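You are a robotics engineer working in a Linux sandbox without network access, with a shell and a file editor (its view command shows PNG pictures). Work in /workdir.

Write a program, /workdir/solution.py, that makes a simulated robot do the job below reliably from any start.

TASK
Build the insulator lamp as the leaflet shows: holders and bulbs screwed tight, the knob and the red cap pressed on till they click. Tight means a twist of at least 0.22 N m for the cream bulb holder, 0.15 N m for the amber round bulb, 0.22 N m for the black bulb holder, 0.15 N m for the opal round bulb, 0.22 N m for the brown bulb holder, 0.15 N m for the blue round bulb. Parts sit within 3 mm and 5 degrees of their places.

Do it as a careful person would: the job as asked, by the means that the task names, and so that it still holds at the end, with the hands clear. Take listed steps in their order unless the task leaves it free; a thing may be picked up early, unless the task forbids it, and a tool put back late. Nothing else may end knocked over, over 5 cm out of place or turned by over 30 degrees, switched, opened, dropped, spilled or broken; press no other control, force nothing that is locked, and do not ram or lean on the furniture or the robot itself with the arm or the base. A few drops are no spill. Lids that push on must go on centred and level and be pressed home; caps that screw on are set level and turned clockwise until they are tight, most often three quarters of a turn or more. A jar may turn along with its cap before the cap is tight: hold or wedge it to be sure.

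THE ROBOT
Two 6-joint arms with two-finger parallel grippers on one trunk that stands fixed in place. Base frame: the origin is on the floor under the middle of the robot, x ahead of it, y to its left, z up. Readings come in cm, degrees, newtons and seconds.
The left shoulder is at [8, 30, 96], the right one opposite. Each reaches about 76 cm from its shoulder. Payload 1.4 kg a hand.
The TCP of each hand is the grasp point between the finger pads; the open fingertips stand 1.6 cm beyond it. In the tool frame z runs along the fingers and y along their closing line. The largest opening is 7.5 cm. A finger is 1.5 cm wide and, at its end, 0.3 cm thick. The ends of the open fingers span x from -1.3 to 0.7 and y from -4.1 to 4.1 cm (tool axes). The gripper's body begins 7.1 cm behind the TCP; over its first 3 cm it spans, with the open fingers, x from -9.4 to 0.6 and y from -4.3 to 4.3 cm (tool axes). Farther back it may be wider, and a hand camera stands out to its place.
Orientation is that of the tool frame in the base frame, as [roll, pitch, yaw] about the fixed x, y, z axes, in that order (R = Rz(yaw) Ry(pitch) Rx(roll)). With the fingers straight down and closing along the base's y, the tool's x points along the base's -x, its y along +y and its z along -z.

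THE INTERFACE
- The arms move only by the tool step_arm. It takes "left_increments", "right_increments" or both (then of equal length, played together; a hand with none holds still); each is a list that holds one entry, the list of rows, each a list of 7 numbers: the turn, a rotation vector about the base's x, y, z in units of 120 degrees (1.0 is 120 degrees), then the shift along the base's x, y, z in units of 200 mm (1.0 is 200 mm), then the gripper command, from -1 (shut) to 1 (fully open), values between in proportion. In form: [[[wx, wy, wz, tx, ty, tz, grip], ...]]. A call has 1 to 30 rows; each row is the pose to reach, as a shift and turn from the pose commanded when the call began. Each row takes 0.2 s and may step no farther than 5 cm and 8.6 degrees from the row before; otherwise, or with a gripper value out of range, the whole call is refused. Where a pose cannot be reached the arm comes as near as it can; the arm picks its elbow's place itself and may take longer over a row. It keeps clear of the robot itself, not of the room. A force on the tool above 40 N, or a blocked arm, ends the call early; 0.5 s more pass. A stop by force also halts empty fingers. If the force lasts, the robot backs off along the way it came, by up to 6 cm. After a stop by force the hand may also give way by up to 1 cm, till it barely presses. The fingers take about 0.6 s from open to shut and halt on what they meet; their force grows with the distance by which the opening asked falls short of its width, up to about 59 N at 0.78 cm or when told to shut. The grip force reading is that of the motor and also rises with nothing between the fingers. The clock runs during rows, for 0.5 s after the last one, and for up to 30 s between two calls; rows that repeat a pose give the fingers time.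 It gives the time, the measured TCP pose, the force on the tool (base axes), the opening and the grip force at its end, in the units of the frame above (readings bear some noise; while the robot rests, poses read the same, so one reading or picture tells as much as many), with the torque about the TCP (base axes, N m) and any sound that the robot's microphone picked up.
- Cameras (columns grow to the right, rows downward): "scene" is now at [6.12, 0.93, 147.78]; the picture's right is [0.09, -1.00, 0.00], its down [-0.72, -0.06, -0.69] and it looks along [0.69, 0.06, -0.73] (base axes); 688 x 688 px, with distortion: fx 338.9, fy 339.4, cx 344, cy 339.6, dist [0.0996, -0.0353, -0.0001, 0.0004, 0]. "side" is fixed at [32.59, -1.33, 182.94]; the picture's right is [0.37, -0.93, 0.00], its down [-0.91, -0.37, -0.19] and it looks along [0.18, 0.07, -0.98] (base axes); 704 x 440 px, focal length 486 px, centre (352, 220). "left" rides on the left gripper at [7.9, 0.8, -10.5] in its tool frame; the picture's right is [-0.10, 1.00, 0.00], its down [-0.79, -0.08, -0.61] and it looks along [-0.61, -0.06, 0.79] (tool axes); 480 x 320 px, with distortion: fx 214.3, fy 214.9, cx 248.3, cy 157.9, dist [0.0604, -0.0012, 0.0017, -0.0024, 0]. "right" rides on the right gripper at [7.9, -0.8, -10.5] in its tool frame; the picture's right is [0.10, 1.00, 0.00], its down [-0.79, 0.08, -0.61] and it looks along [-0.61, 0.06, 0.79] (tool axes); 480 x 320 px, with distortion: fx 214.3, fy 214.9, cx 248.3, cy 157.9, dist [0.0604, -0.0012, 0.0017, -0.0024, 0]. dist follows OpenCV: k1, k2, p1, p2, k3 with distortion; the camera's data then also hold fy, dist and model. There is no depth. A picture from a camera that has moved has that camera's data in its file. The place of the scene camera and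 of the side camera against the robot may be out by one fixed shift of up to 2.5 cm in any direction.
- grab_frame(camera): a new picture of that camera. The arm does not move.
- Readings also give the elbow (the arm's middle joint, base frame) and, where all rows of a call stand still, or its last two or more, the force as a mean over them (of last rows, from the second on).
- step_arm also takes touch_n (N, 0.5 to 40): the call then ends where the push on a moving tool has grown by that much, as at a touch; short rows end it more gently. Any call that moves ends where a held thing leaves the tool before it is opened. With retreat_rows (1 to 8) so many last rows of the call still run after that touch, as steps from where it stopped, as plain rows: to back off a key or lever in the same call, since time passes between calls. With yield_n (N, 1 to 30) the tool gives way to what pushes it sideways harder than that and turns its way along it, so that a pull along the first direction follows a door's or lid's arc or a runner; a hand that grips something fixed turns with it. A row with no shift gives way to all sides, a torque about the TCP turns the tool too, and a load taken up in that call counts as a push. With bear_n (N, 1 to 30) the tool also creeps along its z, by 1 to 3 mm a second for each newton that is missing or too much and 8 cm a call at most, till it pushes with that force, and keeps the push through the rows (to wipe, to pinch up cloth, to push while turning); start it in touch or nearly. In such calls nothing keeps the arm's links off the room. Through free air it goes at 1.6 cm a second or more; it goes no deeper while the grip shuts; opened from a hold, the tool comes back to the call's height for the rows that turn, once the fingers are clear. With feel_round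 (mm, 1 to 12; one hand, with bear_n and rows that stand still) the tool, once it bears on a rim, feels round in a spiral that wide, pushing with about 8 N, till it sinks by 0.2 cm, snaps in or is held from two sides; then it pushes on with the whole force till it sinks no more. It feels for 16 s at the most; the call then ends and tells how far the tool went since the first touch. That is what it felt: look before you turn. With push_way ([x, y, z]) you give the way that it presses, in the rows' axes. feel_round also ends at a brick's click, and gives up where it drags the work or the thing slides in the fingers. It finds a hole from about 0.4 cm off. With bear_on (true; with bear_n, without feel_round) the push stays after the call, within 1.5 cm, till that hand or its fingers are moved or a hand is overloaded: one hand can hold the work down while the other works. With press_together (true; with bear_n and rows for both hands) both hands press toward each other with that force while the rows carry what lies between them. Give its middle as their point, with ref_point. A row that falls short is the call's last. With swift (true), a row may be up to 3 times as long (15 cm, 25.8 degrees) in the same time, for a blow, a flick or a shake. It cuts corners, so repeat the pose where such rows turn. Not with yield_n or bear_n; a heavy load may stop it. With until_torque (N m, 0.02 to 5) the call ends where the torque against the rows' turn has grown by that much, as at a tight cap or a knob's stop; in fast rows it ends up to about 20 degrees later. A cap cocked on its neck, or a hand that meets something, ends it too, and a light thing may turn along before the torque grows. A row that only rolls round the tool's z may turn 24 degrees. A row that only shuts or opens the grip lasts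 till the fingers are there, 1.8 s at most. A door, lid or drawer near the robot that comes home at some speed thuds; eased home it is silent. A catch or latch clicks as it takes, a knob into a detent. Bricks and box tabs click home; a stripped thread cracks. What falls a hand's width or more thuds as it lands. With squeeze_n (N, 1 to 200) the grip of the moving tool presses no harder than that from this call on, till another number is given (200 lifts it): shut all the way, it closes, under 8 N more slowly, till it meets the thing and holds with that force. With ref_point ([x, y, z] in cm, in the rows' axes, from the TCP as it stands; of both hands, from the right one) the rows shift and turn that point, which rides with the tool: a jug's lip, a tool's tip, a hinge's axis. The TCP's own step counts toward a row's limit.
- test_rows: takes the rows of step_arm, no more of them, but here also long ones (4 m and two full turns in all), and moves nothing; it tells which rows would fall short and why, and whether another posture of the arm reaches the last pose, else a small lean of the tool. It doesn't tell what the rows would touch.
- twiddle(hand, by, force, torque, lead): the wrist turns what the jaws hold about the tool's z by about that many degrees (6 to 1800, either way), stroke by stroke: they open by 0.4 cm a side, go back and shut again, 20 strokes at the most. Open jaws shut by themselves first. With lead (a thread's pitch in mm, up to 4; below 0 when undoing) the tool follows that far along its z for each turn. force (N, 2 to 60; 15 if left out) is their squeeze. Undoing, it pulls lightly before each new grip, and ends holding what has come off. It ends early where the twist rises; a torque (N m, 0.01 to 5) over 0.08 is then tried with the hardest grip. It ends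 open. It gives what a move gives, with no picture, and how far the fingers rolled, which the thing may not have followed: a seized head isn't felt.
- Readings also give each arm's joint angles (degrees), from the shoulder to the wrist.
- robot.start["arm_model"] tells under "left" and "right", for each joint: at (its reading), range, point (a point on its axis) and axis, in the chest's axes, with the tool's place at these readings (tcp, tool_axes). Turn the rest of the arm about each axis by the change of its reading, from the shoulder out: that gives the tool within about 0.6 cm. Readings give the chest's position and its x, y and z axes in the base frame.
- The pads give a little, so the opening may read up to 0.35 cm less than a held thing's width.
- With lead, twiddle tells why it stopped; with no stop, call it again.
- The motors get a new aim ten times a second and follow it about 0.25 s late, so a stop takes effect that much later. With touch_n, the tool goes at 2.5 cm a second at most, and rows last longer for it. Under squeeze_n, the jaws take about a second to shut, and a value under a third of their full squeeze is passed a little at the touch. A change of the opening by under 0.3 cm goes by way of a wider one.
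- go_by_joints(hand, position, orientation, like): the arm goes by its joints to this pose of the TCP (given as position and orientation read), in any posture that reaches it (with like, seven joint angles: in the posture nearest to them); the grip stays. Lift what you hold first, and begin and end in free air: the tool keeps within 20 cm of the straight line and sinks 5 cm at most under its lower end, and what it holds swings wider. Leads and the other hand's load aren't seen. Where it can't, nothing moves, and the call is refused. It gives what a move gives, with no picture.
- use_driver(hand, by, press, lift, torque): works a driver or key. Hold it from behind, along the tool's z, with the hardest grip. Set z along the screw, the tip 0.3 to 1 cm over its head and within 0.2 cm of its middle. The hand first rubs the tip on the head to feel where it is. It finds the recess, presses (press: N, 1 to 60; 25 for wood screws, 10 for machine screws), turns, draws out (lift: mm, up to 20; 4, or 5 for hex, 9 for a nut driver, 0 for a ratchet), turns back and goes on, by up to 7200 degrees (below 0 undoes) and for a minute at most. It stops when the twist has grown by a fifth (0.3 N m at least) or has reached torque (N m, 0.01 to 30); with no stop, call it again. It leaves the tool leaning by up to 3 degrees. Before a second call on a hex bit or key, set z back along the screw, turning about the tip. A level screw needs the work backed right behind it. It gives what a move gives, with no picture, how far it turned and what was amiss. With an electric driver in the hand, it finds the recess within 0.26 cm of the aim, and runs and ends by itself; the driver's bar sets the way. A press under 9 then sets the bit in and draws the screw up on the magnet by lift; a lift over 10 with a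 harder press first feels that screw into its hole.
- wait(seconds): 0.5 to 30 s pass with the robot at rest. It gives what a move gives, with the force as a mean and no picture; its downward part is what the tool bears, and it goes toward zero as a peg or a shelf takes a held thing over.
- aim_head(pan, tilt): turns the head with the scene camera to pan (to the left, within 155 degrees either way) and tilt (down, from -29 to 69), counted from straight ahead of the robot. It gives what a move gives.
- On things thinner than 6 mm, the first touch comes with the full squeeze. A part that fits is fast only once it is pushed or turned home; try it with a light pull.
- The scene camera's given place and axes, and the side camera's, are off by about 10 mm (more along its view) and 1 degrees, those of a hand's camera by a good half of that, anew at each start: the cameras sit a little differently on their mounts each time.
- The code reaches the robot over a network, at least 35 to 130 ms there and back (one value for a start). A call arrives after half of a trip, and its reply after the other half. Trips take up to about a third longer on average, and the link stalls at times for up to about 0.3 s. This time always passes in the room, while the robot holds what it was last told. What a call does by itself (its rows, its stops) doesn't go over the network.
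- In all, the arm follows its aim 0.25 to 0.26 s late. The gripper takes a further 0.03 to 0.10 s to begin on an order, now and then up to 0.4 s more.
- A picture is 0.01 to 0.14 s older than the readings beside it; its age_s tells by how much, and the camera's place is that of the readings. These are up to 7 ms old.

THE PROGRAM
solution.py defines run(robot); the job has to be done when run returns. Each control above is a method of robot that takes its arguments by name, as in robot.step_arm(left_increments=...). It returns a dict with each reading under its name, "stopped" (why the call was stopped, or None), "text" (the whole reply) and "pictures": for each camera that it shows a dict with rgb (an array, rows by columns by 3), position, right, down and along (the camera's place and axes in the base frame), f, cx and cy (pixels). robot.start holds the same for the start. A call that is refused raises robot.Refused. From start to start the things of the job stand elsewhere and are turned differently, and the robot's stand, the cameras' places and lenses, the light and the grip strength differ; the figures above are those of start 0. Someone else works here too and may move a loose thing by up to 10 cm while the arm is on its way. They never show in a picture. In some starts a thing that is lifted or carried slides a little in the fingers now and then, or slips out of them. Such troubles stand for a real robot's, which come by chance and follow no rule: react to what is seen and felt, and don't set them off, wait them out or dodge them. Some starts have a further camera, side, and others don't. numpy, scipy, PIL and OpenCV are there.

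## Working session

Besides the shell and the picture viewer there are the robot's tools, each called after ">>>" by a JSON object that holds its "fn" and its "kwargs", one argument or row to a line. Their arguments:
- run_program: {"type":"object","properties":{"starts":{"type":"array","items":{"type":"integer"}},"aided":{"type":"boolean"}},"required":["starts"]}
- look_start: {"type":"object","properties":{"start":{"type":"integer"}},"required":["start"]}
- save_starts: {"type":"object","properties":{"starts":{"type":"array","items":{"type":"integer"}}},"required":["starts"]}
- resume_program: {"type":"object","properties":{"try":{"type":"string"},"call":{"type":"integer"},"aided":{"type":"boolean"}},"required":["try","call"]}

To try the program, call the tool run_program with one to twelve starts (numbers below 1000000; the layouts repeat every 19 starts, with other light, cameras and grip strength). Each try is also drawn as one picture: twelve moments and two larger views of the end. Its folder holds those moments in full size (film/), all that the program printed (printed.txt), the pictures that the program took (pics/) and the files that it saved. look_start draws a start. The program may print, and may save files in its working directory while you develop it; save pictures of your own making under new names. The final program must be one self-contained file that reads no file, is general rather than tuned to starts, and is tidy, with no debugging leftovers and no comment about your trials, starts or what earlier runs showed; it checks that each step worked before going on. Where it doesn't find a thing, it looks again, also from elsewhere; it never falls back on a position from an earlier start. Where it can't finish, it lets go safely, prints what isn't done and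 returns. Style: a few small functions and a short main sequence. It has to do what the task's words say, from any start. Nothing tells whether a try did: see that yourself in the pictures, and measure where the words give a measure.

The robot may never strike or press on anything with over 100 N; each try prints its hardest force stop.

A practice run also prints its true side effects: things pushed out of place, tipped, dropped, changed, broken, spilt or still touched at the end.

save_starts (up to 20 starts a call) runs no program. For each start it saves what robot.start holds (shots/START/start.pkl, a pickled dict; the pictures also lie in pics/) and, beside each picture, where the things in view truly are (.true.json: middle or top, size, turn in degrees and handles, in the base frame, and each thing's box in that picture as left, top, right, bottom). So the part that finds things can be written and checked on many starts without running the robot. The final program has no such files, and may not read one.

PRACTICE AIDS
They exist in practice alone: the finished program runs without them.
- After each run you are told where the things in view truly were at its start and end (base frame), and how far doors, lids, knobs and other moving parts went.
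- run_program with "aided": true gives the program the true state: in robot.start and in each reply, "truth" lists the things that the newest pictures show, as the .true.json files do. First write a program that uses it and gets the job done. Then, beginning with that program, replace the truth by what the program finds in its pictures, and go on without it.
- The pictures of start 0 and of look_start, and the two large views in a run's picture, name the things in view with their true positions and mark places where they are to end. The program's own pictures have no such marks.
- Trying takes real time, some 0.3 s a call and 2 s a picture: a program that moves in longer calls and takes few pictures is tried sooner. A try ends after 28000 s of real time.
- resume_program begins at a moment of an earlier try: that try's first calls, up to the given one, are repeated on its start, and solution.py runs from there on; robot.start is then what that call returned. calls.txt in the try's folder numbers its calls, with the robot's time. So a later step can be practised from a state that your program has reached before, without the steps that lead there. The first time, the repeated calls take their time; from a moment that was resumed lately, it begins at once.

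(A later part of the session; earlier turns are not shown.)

View /workdir/v/m0.png

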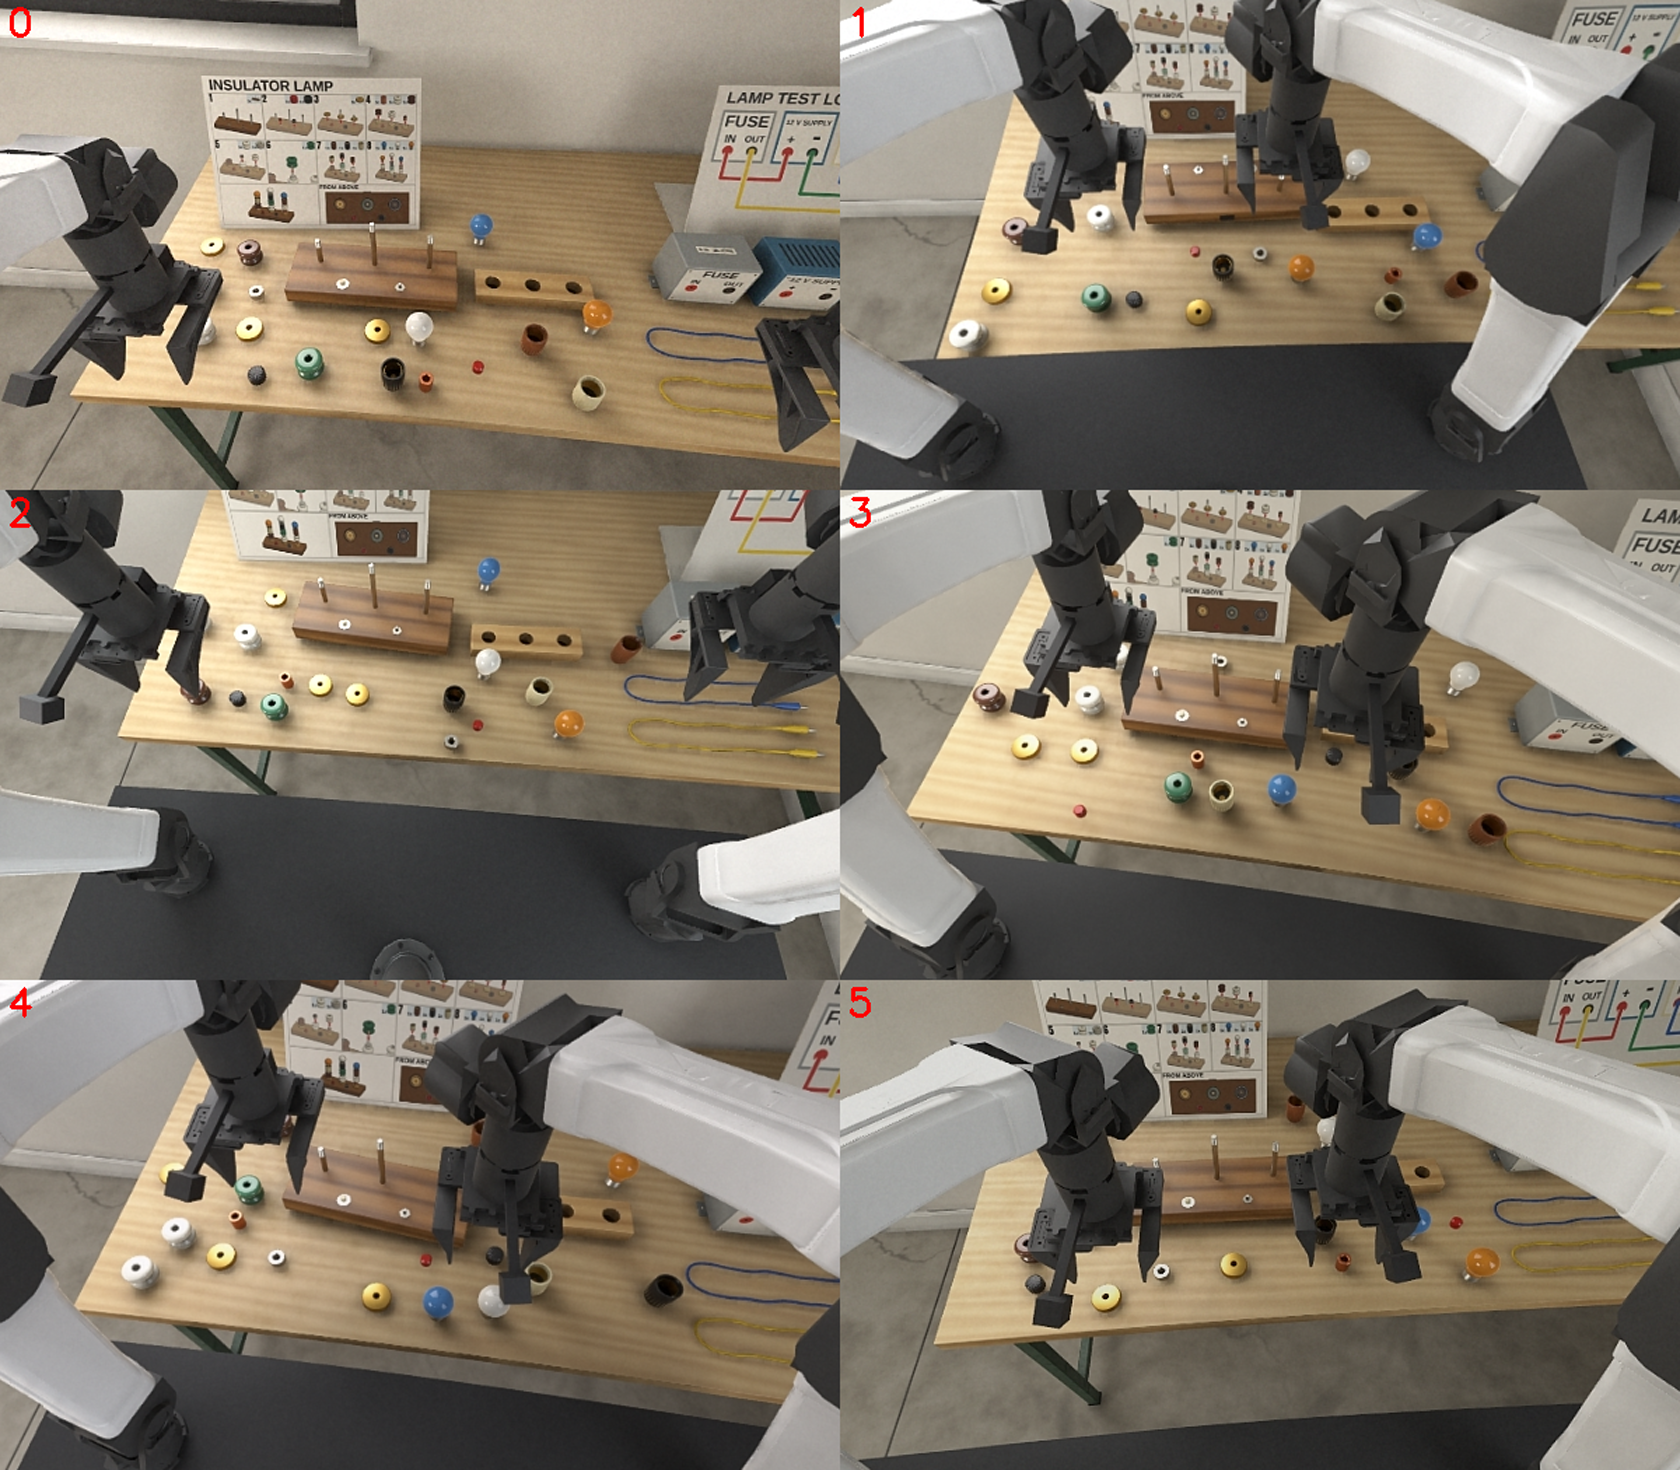

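View /workdir/v/m1.png

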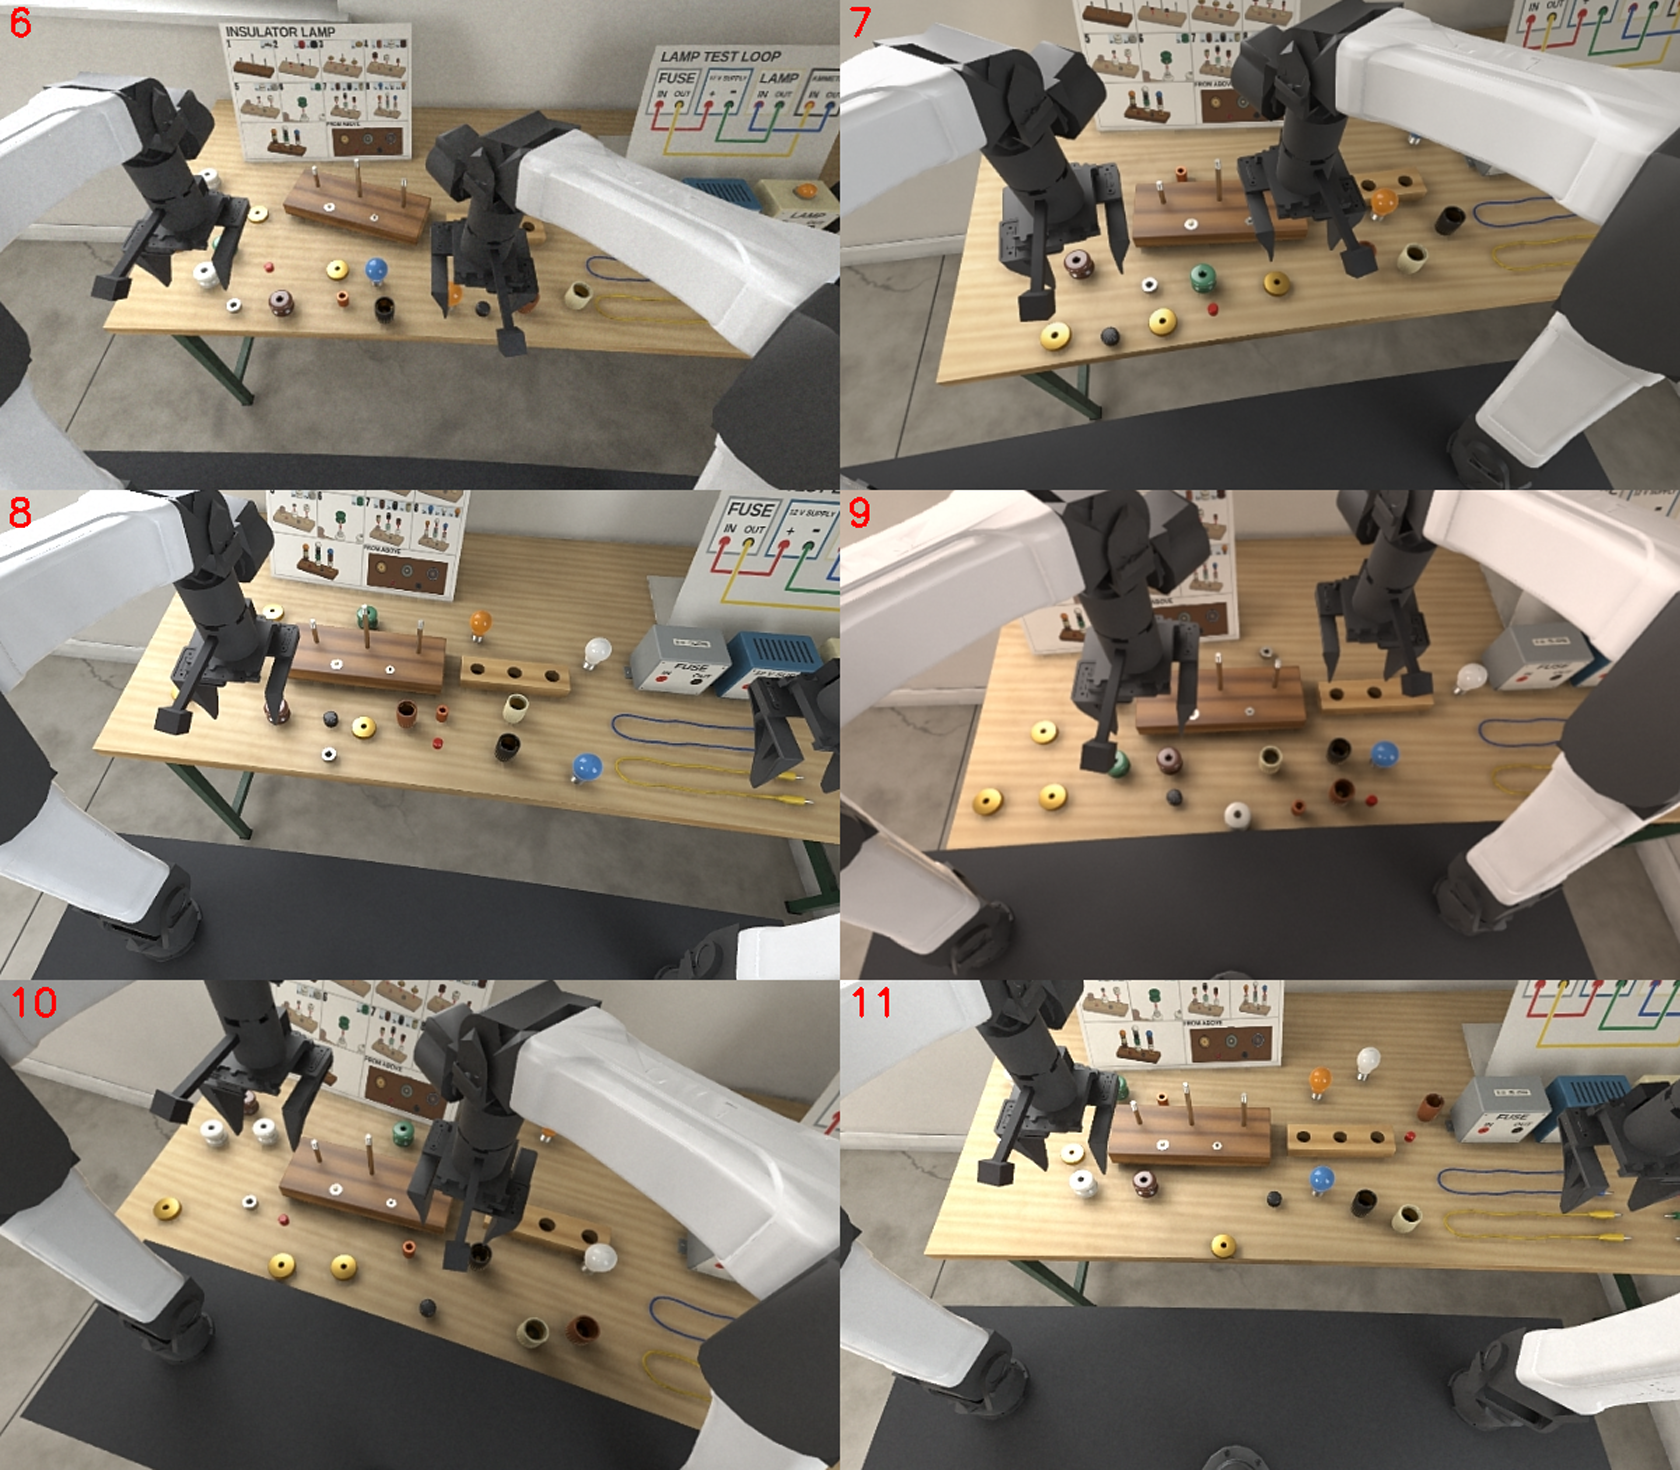

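```bash
cd /workdir; cat > solution.py <<'EOF'
import numpy as np, time, pickle
from scipy.spatial.transform import Rotation as Rot
def pose(r,h):
    return np.array(r[h+'_position']), Rot.from_euler('xyz',r[h+'_orientation'],degrees=True)
def run(robot):
    r=robot.start
    print([a for a in dir(robot) if not a.startswith('_')])
    print(r.keys())
    def go(h,p,R,grip=1,**kw):
        nonlocal r
        p0,R0=pose(r,h)
        d=np.array(p)-p0; w=(R*R0.inv()).as_rotvec(degrees=True)
        n=int(max(2,np.ceil(np.linalg.norm(d)/3),np.ceil(np.linalg.norm(w)/7)))
        rows=[list(w*(i+1)/n/120)+list(d*(i+1)/n/20)+[grip] for i in range(n)]
        t=time.time()
        r=robot.step_arm(**{h+'_increments':[rows]},**kw)
        print('GO',h,p,R.as_euler('xyz',degrees=True).round(1),n,'real',round(time.time()-t,2),list(r['pictures'].keys()))
        print(r['text'])
    down=Rot.from_euler('xyz',[180,0,180],degrees=True)
    def tilt(a,yaw=0): return Rot.from_euler('z',yaw,degrees=True)*Rot.from_euler('y',-a,degrees=True)*down
    go('left',[50,22,100],tilt(0))
    x=robot.grab_frame(camera='left'); print(x.keys()); print(x['text']); print(x.get('truth'))
    go('left',[66,22,98],tilt(35))
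    robot.grab_frame(camera='left')
    go('left',[74,22,98],tilt(35))
    robot.grab_frame(camera='left')
    go('left',[74,12,98],tilt(35))
    robot.grab_frame(camera='left')
    go('left',[74,30,98],tilt(35))
    robot.grab_frame(camera='left')
    robot.grab_frame(camera='scene')
    robot.grab_frame(camera='side')
EOF
```

```text
(no output)
```

>>> {"fn": "run_program", "kwargs": {
  "starts": [0],
  "aided": true
}}

```text
start 0: the program ran to its end; ended at 6 s after 12 calls; force stops 0; side effects: none; picture: runs/002_start0/film.png
truly, at the start (base frame, cm): oak lamp base middle [63.0, 10.0, 81.5], turned -90.0 degrees; brass cup middle [51.0, 30.6, 74.6], turned -140.0 degrees; brown insulator middle [67.3, 35.2, 75.8], turned 162.0 degrees; brass cup middle [69.5, 43.8, 74.6], turned -47.0 degrees; white insulator middle [49.6, 38.3, 75.8], turned -20.0 degrees; steel collar middle [58.7, 31.6, 74.7], turned -174.0 degrees; green insulator middle [44.6, 18.4, 75.8], turned 46.0 degrees; brass cup middle [52.2, 8.2, 74.6], turned 177.0 degrees; copper sleeve middle [43.1, -0.6, 75.4], turned 101.0 degrees; white insulator middle [59.0, 40.6, 75.8], turned -106.0 degrees; cream bulb holder middle [42.8, -25.1, 76.5], turned 86.0 degrees; amber round bulb middle [55.9, -28.5, 77.8], turned -86.0 degrees; black bulb holder middle [43.1, 4.6, 76.5], turned 96.0 degrees; opal round bulb middle [50.8, 0.9, 77.8], turned -87.0 degrees; brown bulb holder middle [51.2, -18.1, 76.5], turned -125.0 degrees; blue round bulb middle [75.2, -10.2, 77.8], turned -70.0 degrees
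truly, at the end (base frame, cm): oak lamp base middle [63.0, 10.0, 81.5], turned -90.0 degrees; brass cup middle [51.0, 30.6, 74.6], turned -140.0 degrees; brown insulator middle [67.3, 35.2, 75.8], turned 162.0 degrees; brass cup middle [69.5, 43.8, 74.6], turned -47.0 degrees; white insulator middle [49.6, 38.3, 75.8], turned -20.0 degrees; steel collar middle [58.7, 31.6, 74.7], turned -174.0 degrees; green insulator middle [44.6, 18.4, 75.8], turned 46.0 degrees; brass cup middle [52.2, 8.2, 74.6], turned 177.0 degrees; copper sleeve middle [43.1, -0.6, 75.4], turned 101.0 degrees; white insulator middle [59.0, 40.6, 75.8], turned -106.0 degrees; cream bulb holder middle [42.8, -25.1, 76.5], turned 86.0 degrees; amber round bulb middle [55.9, -28.5, 77.8], turned -86.0 degrees; black bulb holder middle [43.1, 4.6, 76.5], turned 96.0 degrees; opal round bulb middle [50.8, 0.9, 77.8], turned -87.0 degrees; brown bulb holder middle [51.2, -18.1, 76.5], turned -125.0 degrees; blue round bulb middle [75.2, -10.2, 77.8], turned -70.0 degrees
 the shoulder); short by 2.3 cm and 1.0 degrees)
right_position: [29.79, -40.06, 97.09]
right_orientation: [-179.1, -0.4, 179.9]
right_force: [0.0, 0.7, -0.2]
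right_wrist_torque: [-0.01, -0.04, 0.03]
right_width: 7.5
right_gripper_force: 0.1
right_joint angles: [-19.1, 6.1, 0.0, 100.3, 73.7, 91.0, -19.0]
right_elbow: [10.51, -31.61, 122.29]
left joints allow a turn about the tool's z of: [130.0, -110.0]
chest position: [-0.02, -0.01, 96.01]
chest axes: [[1.0, 0.0, 0.0], [0.0, 1.0, 0.0], [0.0, 0.0, 1.0]]
head pan, tilt: [4.9, 46.5]
GO left [74, 12, 98] [180.  35. 180.] 7 real 0.51 []
clock: 4.8
left_position: [57.95, 22.94, 99.59]
left_orientation: [-178.8, 25.8, -179.5]
left_force: [1.4, 0.1, -0.3]
left_wrist_torque: [-0.02, -0.18, 0.0]
left_width: 7.5
left_gripper_force: 0.0
left_joint angles: [7.9, 57.4, 0.0, 15.6, 81.3, 92.4, 7.5]
left_elbow: [29.98, 26.7, 110.2]
left hand out of reach, approached as far as the arm can: row 1 (row 1: joint 4 at its end (1 is at the shoulder); short by 2.4 cm and 1.0 degrees)
right_position: [29.79, -40.06, 97.09]
right_orientation: [-179.1, -0.4, 179.9]
right_force: [-0.5, 0.2, 0.2]
right_wrist_torque: [-0.02, -0.02, -0.03]
right_width: 7.5
right_gripper_force: 0.1
right_joint angles: [-19.1, 6.1, 0.0, 100.3, 73.7, 91.0, -19.0]
right_elbow: [10.51, -31.61, 122.29]
left joints allow a turn about the tool's z of: [130.0, -110.0]
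chest position: [-0.03, -0.01, 96.01]
chest axes: [[1.0, 0.0, 0.0001], [0.0, 1.0, 0.0], [-0.0001, 0.0, 1.0]]
head pan, tilt: [4.9, 46.5]
GO left [74, 30, 98] [180.  35. 180.] 6 real 0.5 []
clock: 5.6
left_position: [57.66, 23.06, 97.56]
left_orientation: [-179.5, 22.7, -179.8]
left_force: [0.4, -0.2, -1.1]
left_wrist_torque: [0.0, -0.21, -0.04]
left_width: 7.5
left_gripper_force: 0.1
left_joint angles: [7.9, 60.7, 0.0, 13.3, 83.4, 92.6, 7.5]
left_elbow: [30.8, 26.59, 108.88]
left hand out of reach, approached as far as the arm can: row 1 (row 1: joint 4 at its end (1 is at the shoulder); short by 2.6 cm and 1.0 degrees)
right_position: [29.8, -40.06, 97.09]
right_orientation: [-179.1, -0.4, 179.9]
right_force: [0.7, 0.8, -0.7]
right_wrist_torque: [0.01, -0.01, 0.01]
right_width: 7.5
right_gripper_force: 0.1
right_joint angles: [-19.1, 6.1, 0.0, 100.3, 73.7, 91.0, -19.0]
right_elbow: [10.51, -31.61, 122.29]
left joints allow a turn about the tool's z of: [130.0, -110.0]
chest position: [-0.02, -0.01, 96.01]
chest axes: [[1.0, 0.0, 0.0], [0.0, 1.0, 0.0], [0.0, 0.0, 1.0]]
head pan, tilt: [4.9, 46.5]
```

```bash
cd /workdir; ls -R | grep -v '^000_' | grep -v shots | tail -60
```

```text
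pics
start.pkl


pics
start.pkl


pics
start.pkl


pics
start.pkl


pics
start.pkl


pics
start.pkl


pics
start.pkl


pics
start.pkl


pics
start.pkl


pics
start.pkl


pics
start.pkl


pics
start.pkl


./start0:
pics

./start0/pics:

./v:
a.png
m0.png
m1.png
m2.png
m3.png
```

```bash
cd /workdir; ls -R runs; head -75 runs/002_start0/printed.txt | cut -c1-600; cat runs/002_start0/calls.txt | cut -c1-200
```

```text
runs:
002_start0

runs/002_start0:
calls.txt
film
film.png
pics
printed.txt
solution.py

runs/002_start0/film:
00_0s.png
01_0s.png
02_6s.png
03_6s.png
04_6s.png
05_6s.png
06_6s.png
07_6s.png
08_6s.png
09_6s.png
10_6s.png
11_6s.png

runs/002_start0/pics:
000_left.json
000_left.png
000_right.json
000_right.png
000_scene.json
000_scene.png
000_side.json
000_side.png
002_left.json
002_left.png
004_left.json
004_left.png
006_left.json
006_left.png
008_left.json
008_left.png
011_left.json
011_left.png
012_scene.json
012_scene.png
013_side.json
013_side.png
['Refused', 'start']
dict_keys(['stopped', 'text', 'clock', 'left_position', 'left_orientation', 'left_force', 'left_wrist_torque', 'left_width', 'left_gripper_force', 'left_joint angles', 'left_elbow', 'right_position', 'right_orientation', 'right_force', 'right_wrist_torque', 'right_width', 'right_gripper_force', 'right_joint angles', 'right_elbow', 'chest position', 'chest axes', 'head pan, tilt', 'truth', 'pictures', 'arm_model'])
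GO left [50, 22, 100] [180.   0. 180.] 7 real 0.96 []
clock: 1.6
left_position: [44.44, 25.06, 98.87]
left_orientation: [-179.4, 3.8, 179.6]
left_force: [-1.8, -0.7, -0.8]
left_wrist_torque: [0.04, -0.1, 0.0]
left_width: 7.5
left_gripper_force: 0.0
left_joint angles: [6.5, 34.2, 0.0, 57.4, 84.5, 89.8, 6.0]
left_elbow: [22.7, 28.09, 117.8]
left hand out of reach, approached as far as the arm can: row 5 (row 5: joint 4 at its end (1 is at the shoulder); short by 1.6 cm and 0.0 degrees)
right_position: [29.79, -40.06, 97.09]
right_orientation: [-179.1, -0.4, 179.9]
right_force: [-0.3, 0.7, 0.2]
right_wrist_torque: [0.0, 0.02, -0.06]
right_width: 7.5
right_gripper_force: 0.0
right_joint angles: [-19.1, 6.1, 0.0, 100.4, 73.7, 91.0, -19.0]
right_elbow: [10.51, -31.61, 122.29]
left joints allow a turn about the tool's z of: [130.0, -110.0]
chest position: [-0.02, -0.01, 96.01]
chest axes: [[1.0, 0.0, 0.0], [0.0, 1.0, 0.0], [0.0, 0.0, 1.0]]
head pan, tilt: [4.9, 46.5]
dict_keys(['stopped', 'text', 'taken', 'truth', 'pictures'])
taken
[{'name': 'oak lamp base', 'centre': [63.0, 10.0, 81.5], 'size': [31.0, 12.0, 15.0], 'yaw': -90.0, 'tilt': 0, 'foot_top_z': [74.0, 88.9]}, {'name': 'brass cup', 'centre': [51.0, 30.6, 74.6], 'size': [4.6, 4.6, 1.2], 'yaw': -140.0, 'tilt': 0, 'foot_top_z': [74.0, 75.2]}, {'name': 'brown insulator', 'centre': [67.3, 35.2, 75.8], 'size': [4.4, 4.2, 3.6], 'yaw': 162.0, 'tilt': 0, 'foot_top_z': [74.0, 77.6]}, {'name': 'brass cup', 'centre': [69.5, 43.8, 74.6], 'size': [4.6, 4.6, 1.2], 'yaw': -47.0, 'tilt': 0, 'foot_top_z': [74.0, 75.2]}, {'name': 'white insulator', 'centre': [49.6, 38.3, 75.8], 'si
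GO left [66, 22, 98] [180.  35. 180.] 8 real 0.88 []
clock: 3.2
left_position: [58.42, 22.96, 99.68]
left_orientation: [-178.3, 27.0, -179.4]
left_force: [-1.8, 0.4, -0.7]
left_wrist_torque: [-0.06, -0.29, 0.02]
left_width: 7.5
left_gripper_force: 0.0
left_joint angles: [7.7, 55.6, 0.0, 19.3, 78.1, 92.1, 7.4]
left_elbow: [29.6, 26.78, 110.89]
left hand out of reach, approached as far as the arm can: row 5 (row 5: joint 4 at its end (1 is at the shoulder); short by 1.9 cm and 2.0 degrees)
right_position: [29.79, -40.06, 97.09]
right_orientation: [-179.1, -0.4, 179.9]
right_force: [-0.1, 0.1, 1.2]
right_wrist_torque: [0.01, 0.0, 0.02]
right_width: 7.5
right_gripper_force: 0.1
right_joint angles: [-19.1, 6.1, 0.0, 100.3, 73.7, 91.0, -19.0]
right_elbow: [10.51, -31.61, 122.29]
left joints allow a turn about the tool's z of: [130.0, -110.0]
chest position: [-0.01, -0.01, 96.01]
chest axes: [[1.0, 0.0, -0.0001], [0.0, 1.0, 0.0], [0.0001, 0.0, 1.0]]
head pan, tilt: [4.9, 46.5]
GO left [74, 22, 98] [180.  35. 180.] 6 real 0.49 []
clock: 4.0
left_position: [59.43, 22.85, 97.63]
left_orientation: [-178.7, 26.5, -179.4]
left_force: [0.4, 0.5, -1.3]
left_wrist_torque: [-0.1, -0.38, 0.02]
left_width: 7.5
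left_gripper_force: 0.1
left_joint angles: [7.8, 60.5, 0.0, 14.7, 78.4, 92.4, 7.4]
left_elbow: [30.69, 26.6, 108.99]
left hand out of reach, approached as far as the arm can: row 1 (row 1: joint 4 at its end (1 is at the shoulder); short by 2.3 cm and 1.0 degrees)
right_position: [29.79, -40.06, 97.09]
right_orientation: [-179.1, -0.4, 179.9]
right_force: [0.0, 0.7, -0.2]
right_wrist_torque: [-0.01, -0.04, 0.03]
right_width: 7.5
right_gripper_force: 0.1
right_joint angles: [-19.1, 6.1, 0.0, 100.3, 73.7, 91.0, -19.0]
right_elbow: [10.51, -31.61, 122.29]
left joints allow a turn about the tool's z of: [130.0, -110.0]
chest position: [-0.02, -0.01, 96.01]
chest axes: [[1.0, 0.0, 0.0], [0.0, 1.0, 0.0], [0.0, 0.0, 1.0]]
head pan, tilt: [4.9, 46.5]
GO left [74, 12, 98] [180.  35. 180.] 7 real 0.51 []
1 1.6 s step_arm
2 1.6 s grab_frame
3 3.2 s step_arm
4 3.2 s grab_frame
5 4.0 s step_arm
6 4.0 s grab_frame
7 4.8 s step_arm
8 4.8 s grab_frame
9 5.6 s step_arm
10 5.7 s grab_frame
11 5.7 s grab_frame
12 5.8 s grab_frame
```

```bash
cd /workdir; python3 -c "
import cv2,numpy as np
ims=[cv2.resize(cv2.imread(f'runs/002_start0/pics/{n}_left.png')[::-1,::-1],None,fx=1.7,fy=1.7,interpolation=cv2.INTER_CUBIC) for n in ('002','004','006','011')]
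cv2.imwrite('v/a.png',np.vstack([np.hstack(ims[:2]),np.hstack(ims[2:])]))
"
```

```text
(no output)
```

View /workdir/v/a.png

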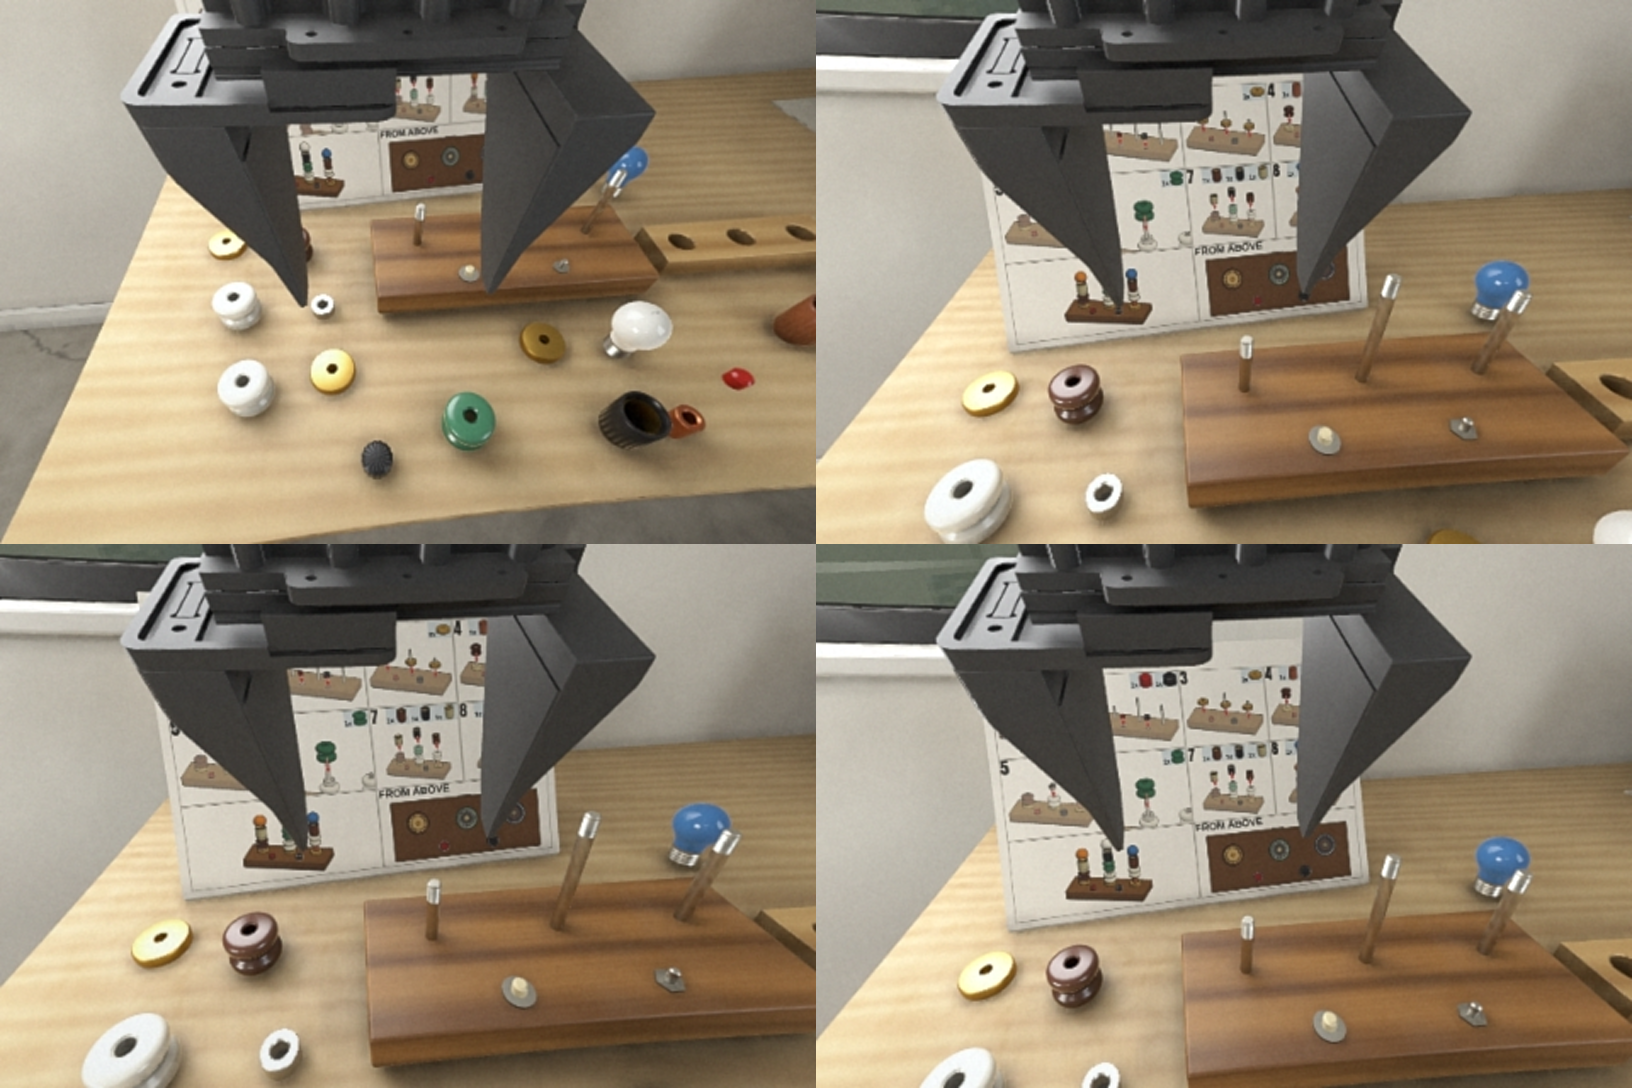

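View /workdir/runs/002_start0/film.png

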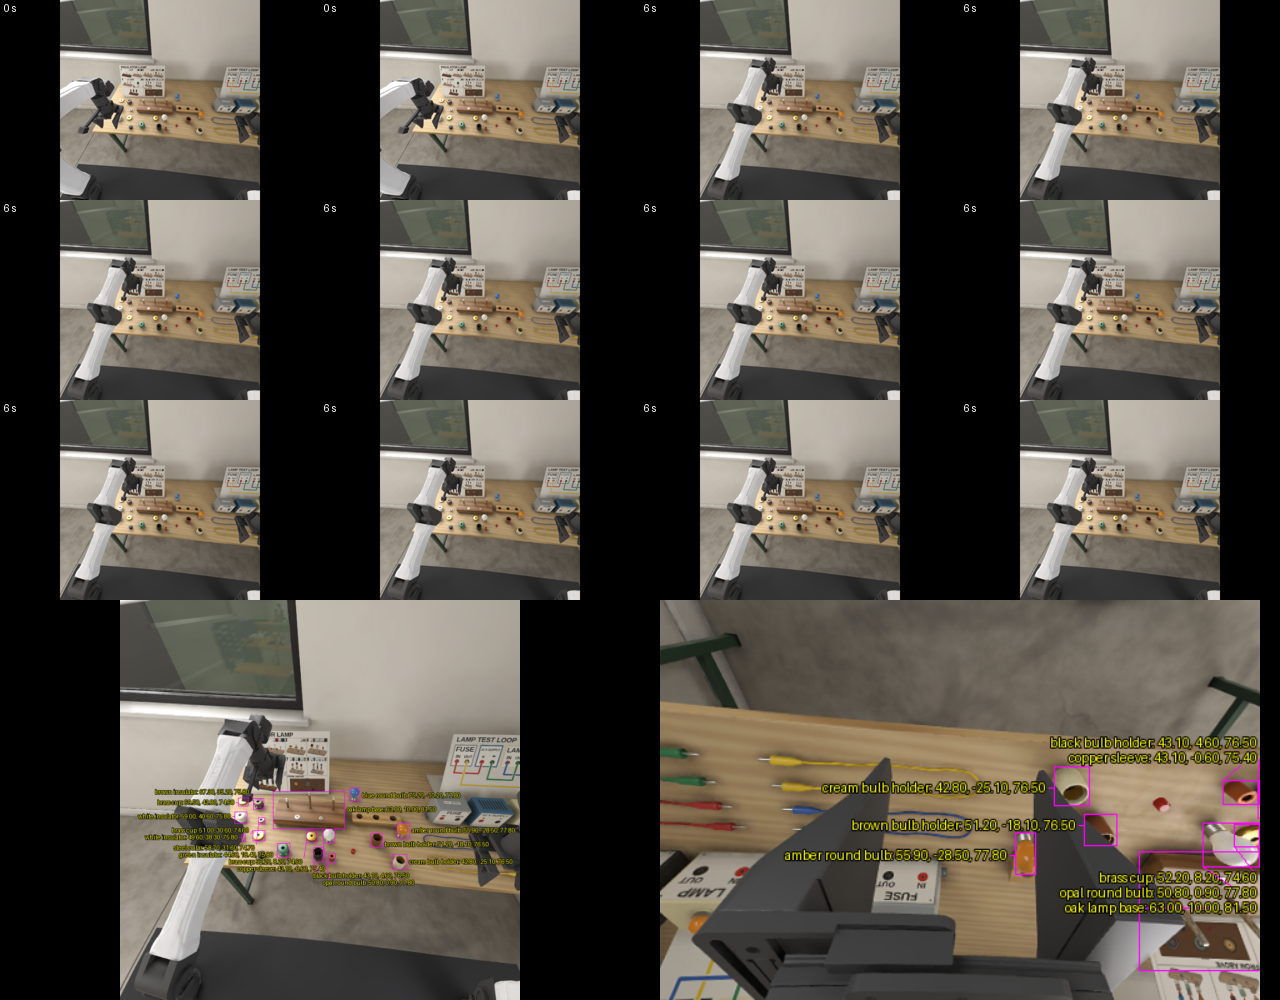

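```bash
cd /workdir; which gcc g++ cc clang; python3 -c "import torch" ; python3 -c "import matplotlib"; python3 -c "import numba"; python3 -c "import sklearn"; mkdir -p dev; cat > dev/kin.py <<'EOF'
import numpy as np
from scipy.spatial.transform import Rotation as Rot
def rot(axis, deg):
    return Rot.from_rotvec(np.asarray(axis,float)*np.radians(deg)).as_matrix()
X,Y,Z=np.eye(3)
DOWN=np.diag([-1.,1,-1])
def fk_model(m,q,chest=(0,0,96)):
    R=np.eye(3);t=np.zeros(3)
    for a,p,ax,v in zip(m['at'],m['point'],m['axis'],q):
        if np.linalg.norm(ax)<.5: continue
        ax=np.array(ax)/np.linalg.norm(ax)
        r=rot(ax,v-a); t=t+R@(np.array(p)-r@np.array(p)); R=R@r
    return R@np.array(m['tcp'])+t+chest, R@np.array(m['tool_axes']).T
def zero_model(m):
    "axes at q=(0,0,0,103.8,76.2,90,0)"
    q=[0,0,0,103.8,76.2,90,0]
    R=np.eye(3);t=np.zeros(3);out=[]
    for a,p,ax,v in zip(m['at'],m['point'],m['axis'],q):
        if np.linalg.norm(ax)<.5: continue
        ax=np.array(ax)/np.linalg.norm(ax)
        out.append((R@np.array(p)+t,R@ax))
        r=rot(ax,v-a); t=t+R@(np.array(p)-r@np.array(p)); R=R@r
    return out,fk_model(m,q,np.zeros(3))
EOF
python3 -c "
import sys;sys.path.insert(0,'dev')
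from kin import *
import pickle,json,glob
np.set_printoptions(precision=3,suppress=True)
for s in (0,1,5):
  S=pickle.load(open(f'shots/{s}/start.pkl','rb'))
  for h in ('left','right'):
    o,(p,R)=zero_model(S['arm_model'][h])
    print(s,h,[ (a.round(2).tolist(),b.round(2).tolist()) for a,b in o],p,R.ravel())
for s in range(19):
    S=pickle.load(open(f'shots/{s}/start.pkl','rb'))
    T=json.load(open(f'shots/{s}/pics/000_scene.true.json'))['things']
    d=sorted([(round(min(np.hypot(t['centre'][0]-6,t['centre'][1]-y) for y in (30,-30))),''.join(w[:3] for w in t['name'].split()[::len(t['name'].split())-1])) for t in T],reverse=True)
    print(s,S['left_position'],S['right_position'],S['head pan, tilt'],list(S['pictures']),round(S['pictures']['scene']['f']),S['pictures']['left']['f'],S['pictures']['scene']['rgb'].shape)
    print('    ',' '.join(f'{b}:{a}' for a,b in d if a>48))
"
```

```text
0 left [([6.0, 30.0, -4.09], [0.0, 0.0, -1.0]), ([8.0, 30.0, 0.0], [-0.0, 1.0, 0.0]), ([8.0, 29.99, 26.4], [-0.0, 1.0, 0.0]), ([33.22, 30.0, 26.39], [-0.0, 1.0, -0.0]), ([37.17, 30.0, 18.99], [1.0, 0.0, -0.0]), ([33.23, 30.0, 15.46], [0.0, -0.0, 1.0])] [28.82  30.001  2.352] [-1.  0. -0. -0.  1.  0.  0.  0. -1.]
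0 right [([6.0, -30.0, -4.09], [0.0, 0.0, 1.0]), ([8.0, -30.0, 0.0], [0.0, 1.0, 0.0]), ([8.0, -30.0, 26.4], [0.0, 1.0, -0.0]), ([33.22, -30.0, 26.39], [0.0, 1.0, -0.0]), ([37.18, -30.0, 18.98], [-1.0, 0.0, -0.0]), ([33.23, -30.0, 15.46], [0.0, 0.0, -1.0])] [ 28.825 -30.001   2.35 ] [-1.  0.  0.  0.  1.  0. -0.  0. -1.]
1 left [([6.0, 30.0, -4.09], [0.0, 0.0, -1.0]), ([8.0, 30.0, 0.0], [0.0, 1.0, 0.0]), ([8.0, 29.99, 26.4], [0.0, 1.0, 0.0]), ([33.22, 30.0, 26.38], [0.0, 1.0, 0.0]), ([37.18, 30.0, 18.98], [1.0, -0.0, -0.0]), ([33.23, 30.0, 15.45], [0.0, 0.0, 1.0])] [28.824 29.996  2.351] [-1.  0. -0.  0.  1. -0.  0. -0. -1.]
1 right [([6.0, -30.0, -4.09], [0.0, 0.0, 1.0]), ([8.0, -30.0, -0.0], [-0.0, 1.0, 0.0]), ([7.99, -30.0, 26.4], [-0.0, 1.0, 0.0]), ([33.22, -30.0, 26.38], [-0.0, 1.0, 0.0]), ([37.17, -30.0, 18.98], [-1.0, -0.0, -0.0]), ([33.22, -30.0, 15.46], [0.0, 0.0, -1.0])] [ 28.817 -29.995   2.356] [-1. -0.  0. -0.  1.  0. -0.  0. -1.]
5 left [([6.0, 30.0, -4.09], [0.0, 0.0, -1.0]), ([8.0, 30.0, -0.0], [0.0, 1.0, 0.0]), ([8.0, 30.0, 26.4], [0.0, 1.0, 0.0]), ([33.22, 29.99, 26.38], [0.0, 1.0, 0.0]), ([37.18, 30.0, 18.99], [1.0, -0.0, 0.0]), ([33.22, 30.0, 15.45], [-0.0, -0.0, 1.0])] [28.822 29.999  2.354] [-1.  0.  0.  0.  1.  0. -0.  0. -1.]
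5 right [([6.0, -30.0, -4.09], [0.0, 0.0, 1.0]), ([8.0, -30.0, 0.0], [0.0, 1.0, 0.0]), ([8.0, -30.0, 26.4], [0.0, 1.0, 0.0]), ([33.22, -30.0, 26.38], [0.0, 1.0, 0.0]), ([37.17, -30.0, 18.98], [-1.0, 0.0, 0.0]), ([33.22, -30.01, 15.45], [-0.0, -0.0, -1.0])] [ 28.822 -30.005   2.355] [-1.  0. -0.  0.  1. -0.  0. -0. -1.]
0 [31.46, 30.45, 97.34] [29.8, -40.06, 97.09] [4.9, 46.5] ['scene', 'right', 'left', 'side'] 339 214.3 (688, 688, 3)
     blubul:72 bracup:65 broins:62 oakbas:60 whiins:54 stecol:53 opabul:53 bracup:51 ambbul:50
1 [30.08, 14.43, 97.44] [32.06, -9.08, 97.41] [-1.9, 62.6] ['scene', 'right', 'left', 'side'] 289 214.3 (688, 688, 3)
     oakbas:51
2 [26.79, 33.65, 97.3] [30.87, -36.99, 96.9] [4.2, 66.8] ['scene', 'right', 'left', 'side'] 288 214.3 (688, 688, 3)
     blubul:64 bracup:55 oakbas:54 whiins:50
3 [33.27, 21.71, 97.33] [26.57, -7.37, 101.47] [6.4, 59.7] ['scene', 'right', 'left', 'side'] 324 214.3 (688, 688, 3)
     stecol:57 opabul:53 bracup:52 whiins:51
4 [32.6, 22.27, 100.08] [27.14, -3.94, 97.32] [8.0, 59.8] ['scene', 'right', 'left', 'side'] 344 214.3 (688, 688, 3)
     brohol:62 broins:56 ambbul:50
5 [30.62, 13.62, 97.32] [30.97, -12.75, 97.33] [-5.2, 55.7] ['scene', 'right', 'left', 'side'] 330 214.3 (688, 688, 3)
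     brohol:72 crehol:70 whiins:66 whiins:66 opabul:62 oakbas:59 greins:54
6 [35.05, 28.68, 97.38] [31.83, -9.9, 97.37] [2.6, 52.7] ['scene', 'right', 'left', 'side'] 293 214.3 (688, 688, 3)
     whiins:71 oakbas:64 bracup:60 bracup:54 greins:50 blubul:49
7 [30.73, 12.78, 97.37] [30.47, -13.59, 97.31] [-8.6, 58.5] ['scene', 'right', 'left', 'side'] 313 214.3 (688, 688, 3)
     copsle:63 opabul:61 blubul:61 whiins:56 oakbas:51
8 [30.11, 25.5, 97.29] [29.41, -41.11, 97.08] [6.5, 58.6] ['scene', 'right', 'left', 'side'] 314 214.3 (688, 688, 3)
     ambbul:66 greins:65 bracup:64 whiins:63 opabul:57 oakbas:54 copsle:51
9 [25.92, 8.56, 101.34] [34.49, -19.43, 97.31] [-2.2, 63.8] ['scene', 'right', 'left', 'side'] 293 214.3 (688, 688, 3)
     ambbul:56 stecol:53
10 [30.01, 26.24, 101.08] [27.3, 0.05, 97.3] [19.1, 64.2] ['scene', 'right', 'left', 'side'] 298 214.3 (688, 688, 3)
     ambbul:61 blubul:55 greins:50 broins:49
11 [32.49, 22.49, 97.27] [28.07, -43.6, 97.15] [0.9, 64.7] ['scene', 'right', 'left', 'side'] 296 214.3 (688, 688, 3)
     opabul:65 whiins:64 ambbul:61 greins:59 bracup:59 copsle:58 brohol:55 oakbas:51 stecol:49
12 [23.63, 48.95, 97.82] [26.56, -6.28, 97.35] [4.5, 58.8] ['scene', 'right', 'left', 'side'] 306 214.3 (688, 688, 3)
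     stecol:64 blubul:63 whiins:58 whiins:55 oakbas:54
13 [32.59, 21.64, 97.45] [28.07, -43.52, 97.02] [-4.4, 61.7] ['scene', 'right', 'left', 'side'] 309 214.3 (688, 688, 3)
     blahol:73 opabul:69 oakbas:58 whiins:52 bracup:52 bracup:50
14 [27.39, 44.16, 96.98] [24.56, -48.26, 97.2] [-6.2, 49.4] ['scene', 'right', 'left', 'side'] 288 214.3 (688, 688, 3)
     blahol:64 crehol:59 bracup:59 whiins:57 oakbas:55 blubul:52 whiins:49
15 [30.68, 13.16, 97.36] [30.48, -13.71, 97.36] [-0.8, 57.5] ['scene', 'right', 'left', 'side'] 297 214.3 (688, 688, 3)
     opabul:65 oakbas:59 whiins:54
16 [31.47, 9.8, 97.4] [30.62, -13.16, 97.37] [-5.4, 58.3] ['scene', 'right', 'left', 'side'] 319 214.3 (688, 688, 3)
     greins:62 ambbul:62 whiins:56 oakbas:55 bracup:49
17 [32.36, 22.62, 97.31] [26.72, -6.0, 97.33] [4.6, 61.3] ['scene', 'right', 'left', 'side'] 288 214.3 (688, 688, 3)
     blubul:55 whiins:49
18 [34.33, 19.57, 97.47] [26.85, -4.59, 97.37] [3.5, 60.0] ['scene', 'right', 'left', 'side'] 289 214.3 (688, 688, 3)
     opabul:54 ambbul:53 bracup:52 oakbas:50 bracup:50which: no gcc in (/usr/local/sbin:/usr/local/bin:/usr/sbin:/usr/bin:/sbin:/bin)
which: no g++ in (/usr/local/sbin:/usr/local/bin:/usr/sbin:/usr/bin:/sbin:/bin)
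which: no cc in (/usr/local/sbin:/usr/local/bin:/usr/sbin:/usr/bin:/sbin:/bin)
which: no clang in (/usr/local/sbin:/usr/local/bin:/usr/sbin:/usr/bin:/sbin:/bin)
Traceback (most recent call last):
  File "<string>", line 1, in <module>
    import torch
ModuleNotFoundError: No module named 'torch'
Traceback (most recent call last):
  File "<string>", line 1, in <module>
    import matplotlib
ModuleNotFoundError: No module named 'matplotlib'
Traceback (most recent call last):
  File "<string>", line 1, in <module>
    import numba
ModuleNotFoundError: No module named 'numba'
Traceback (most recent call last):
  File "<string>", line 1, in <module>
    import sklearn
ModuleNotFoundError: No module named 'sklearn'
```

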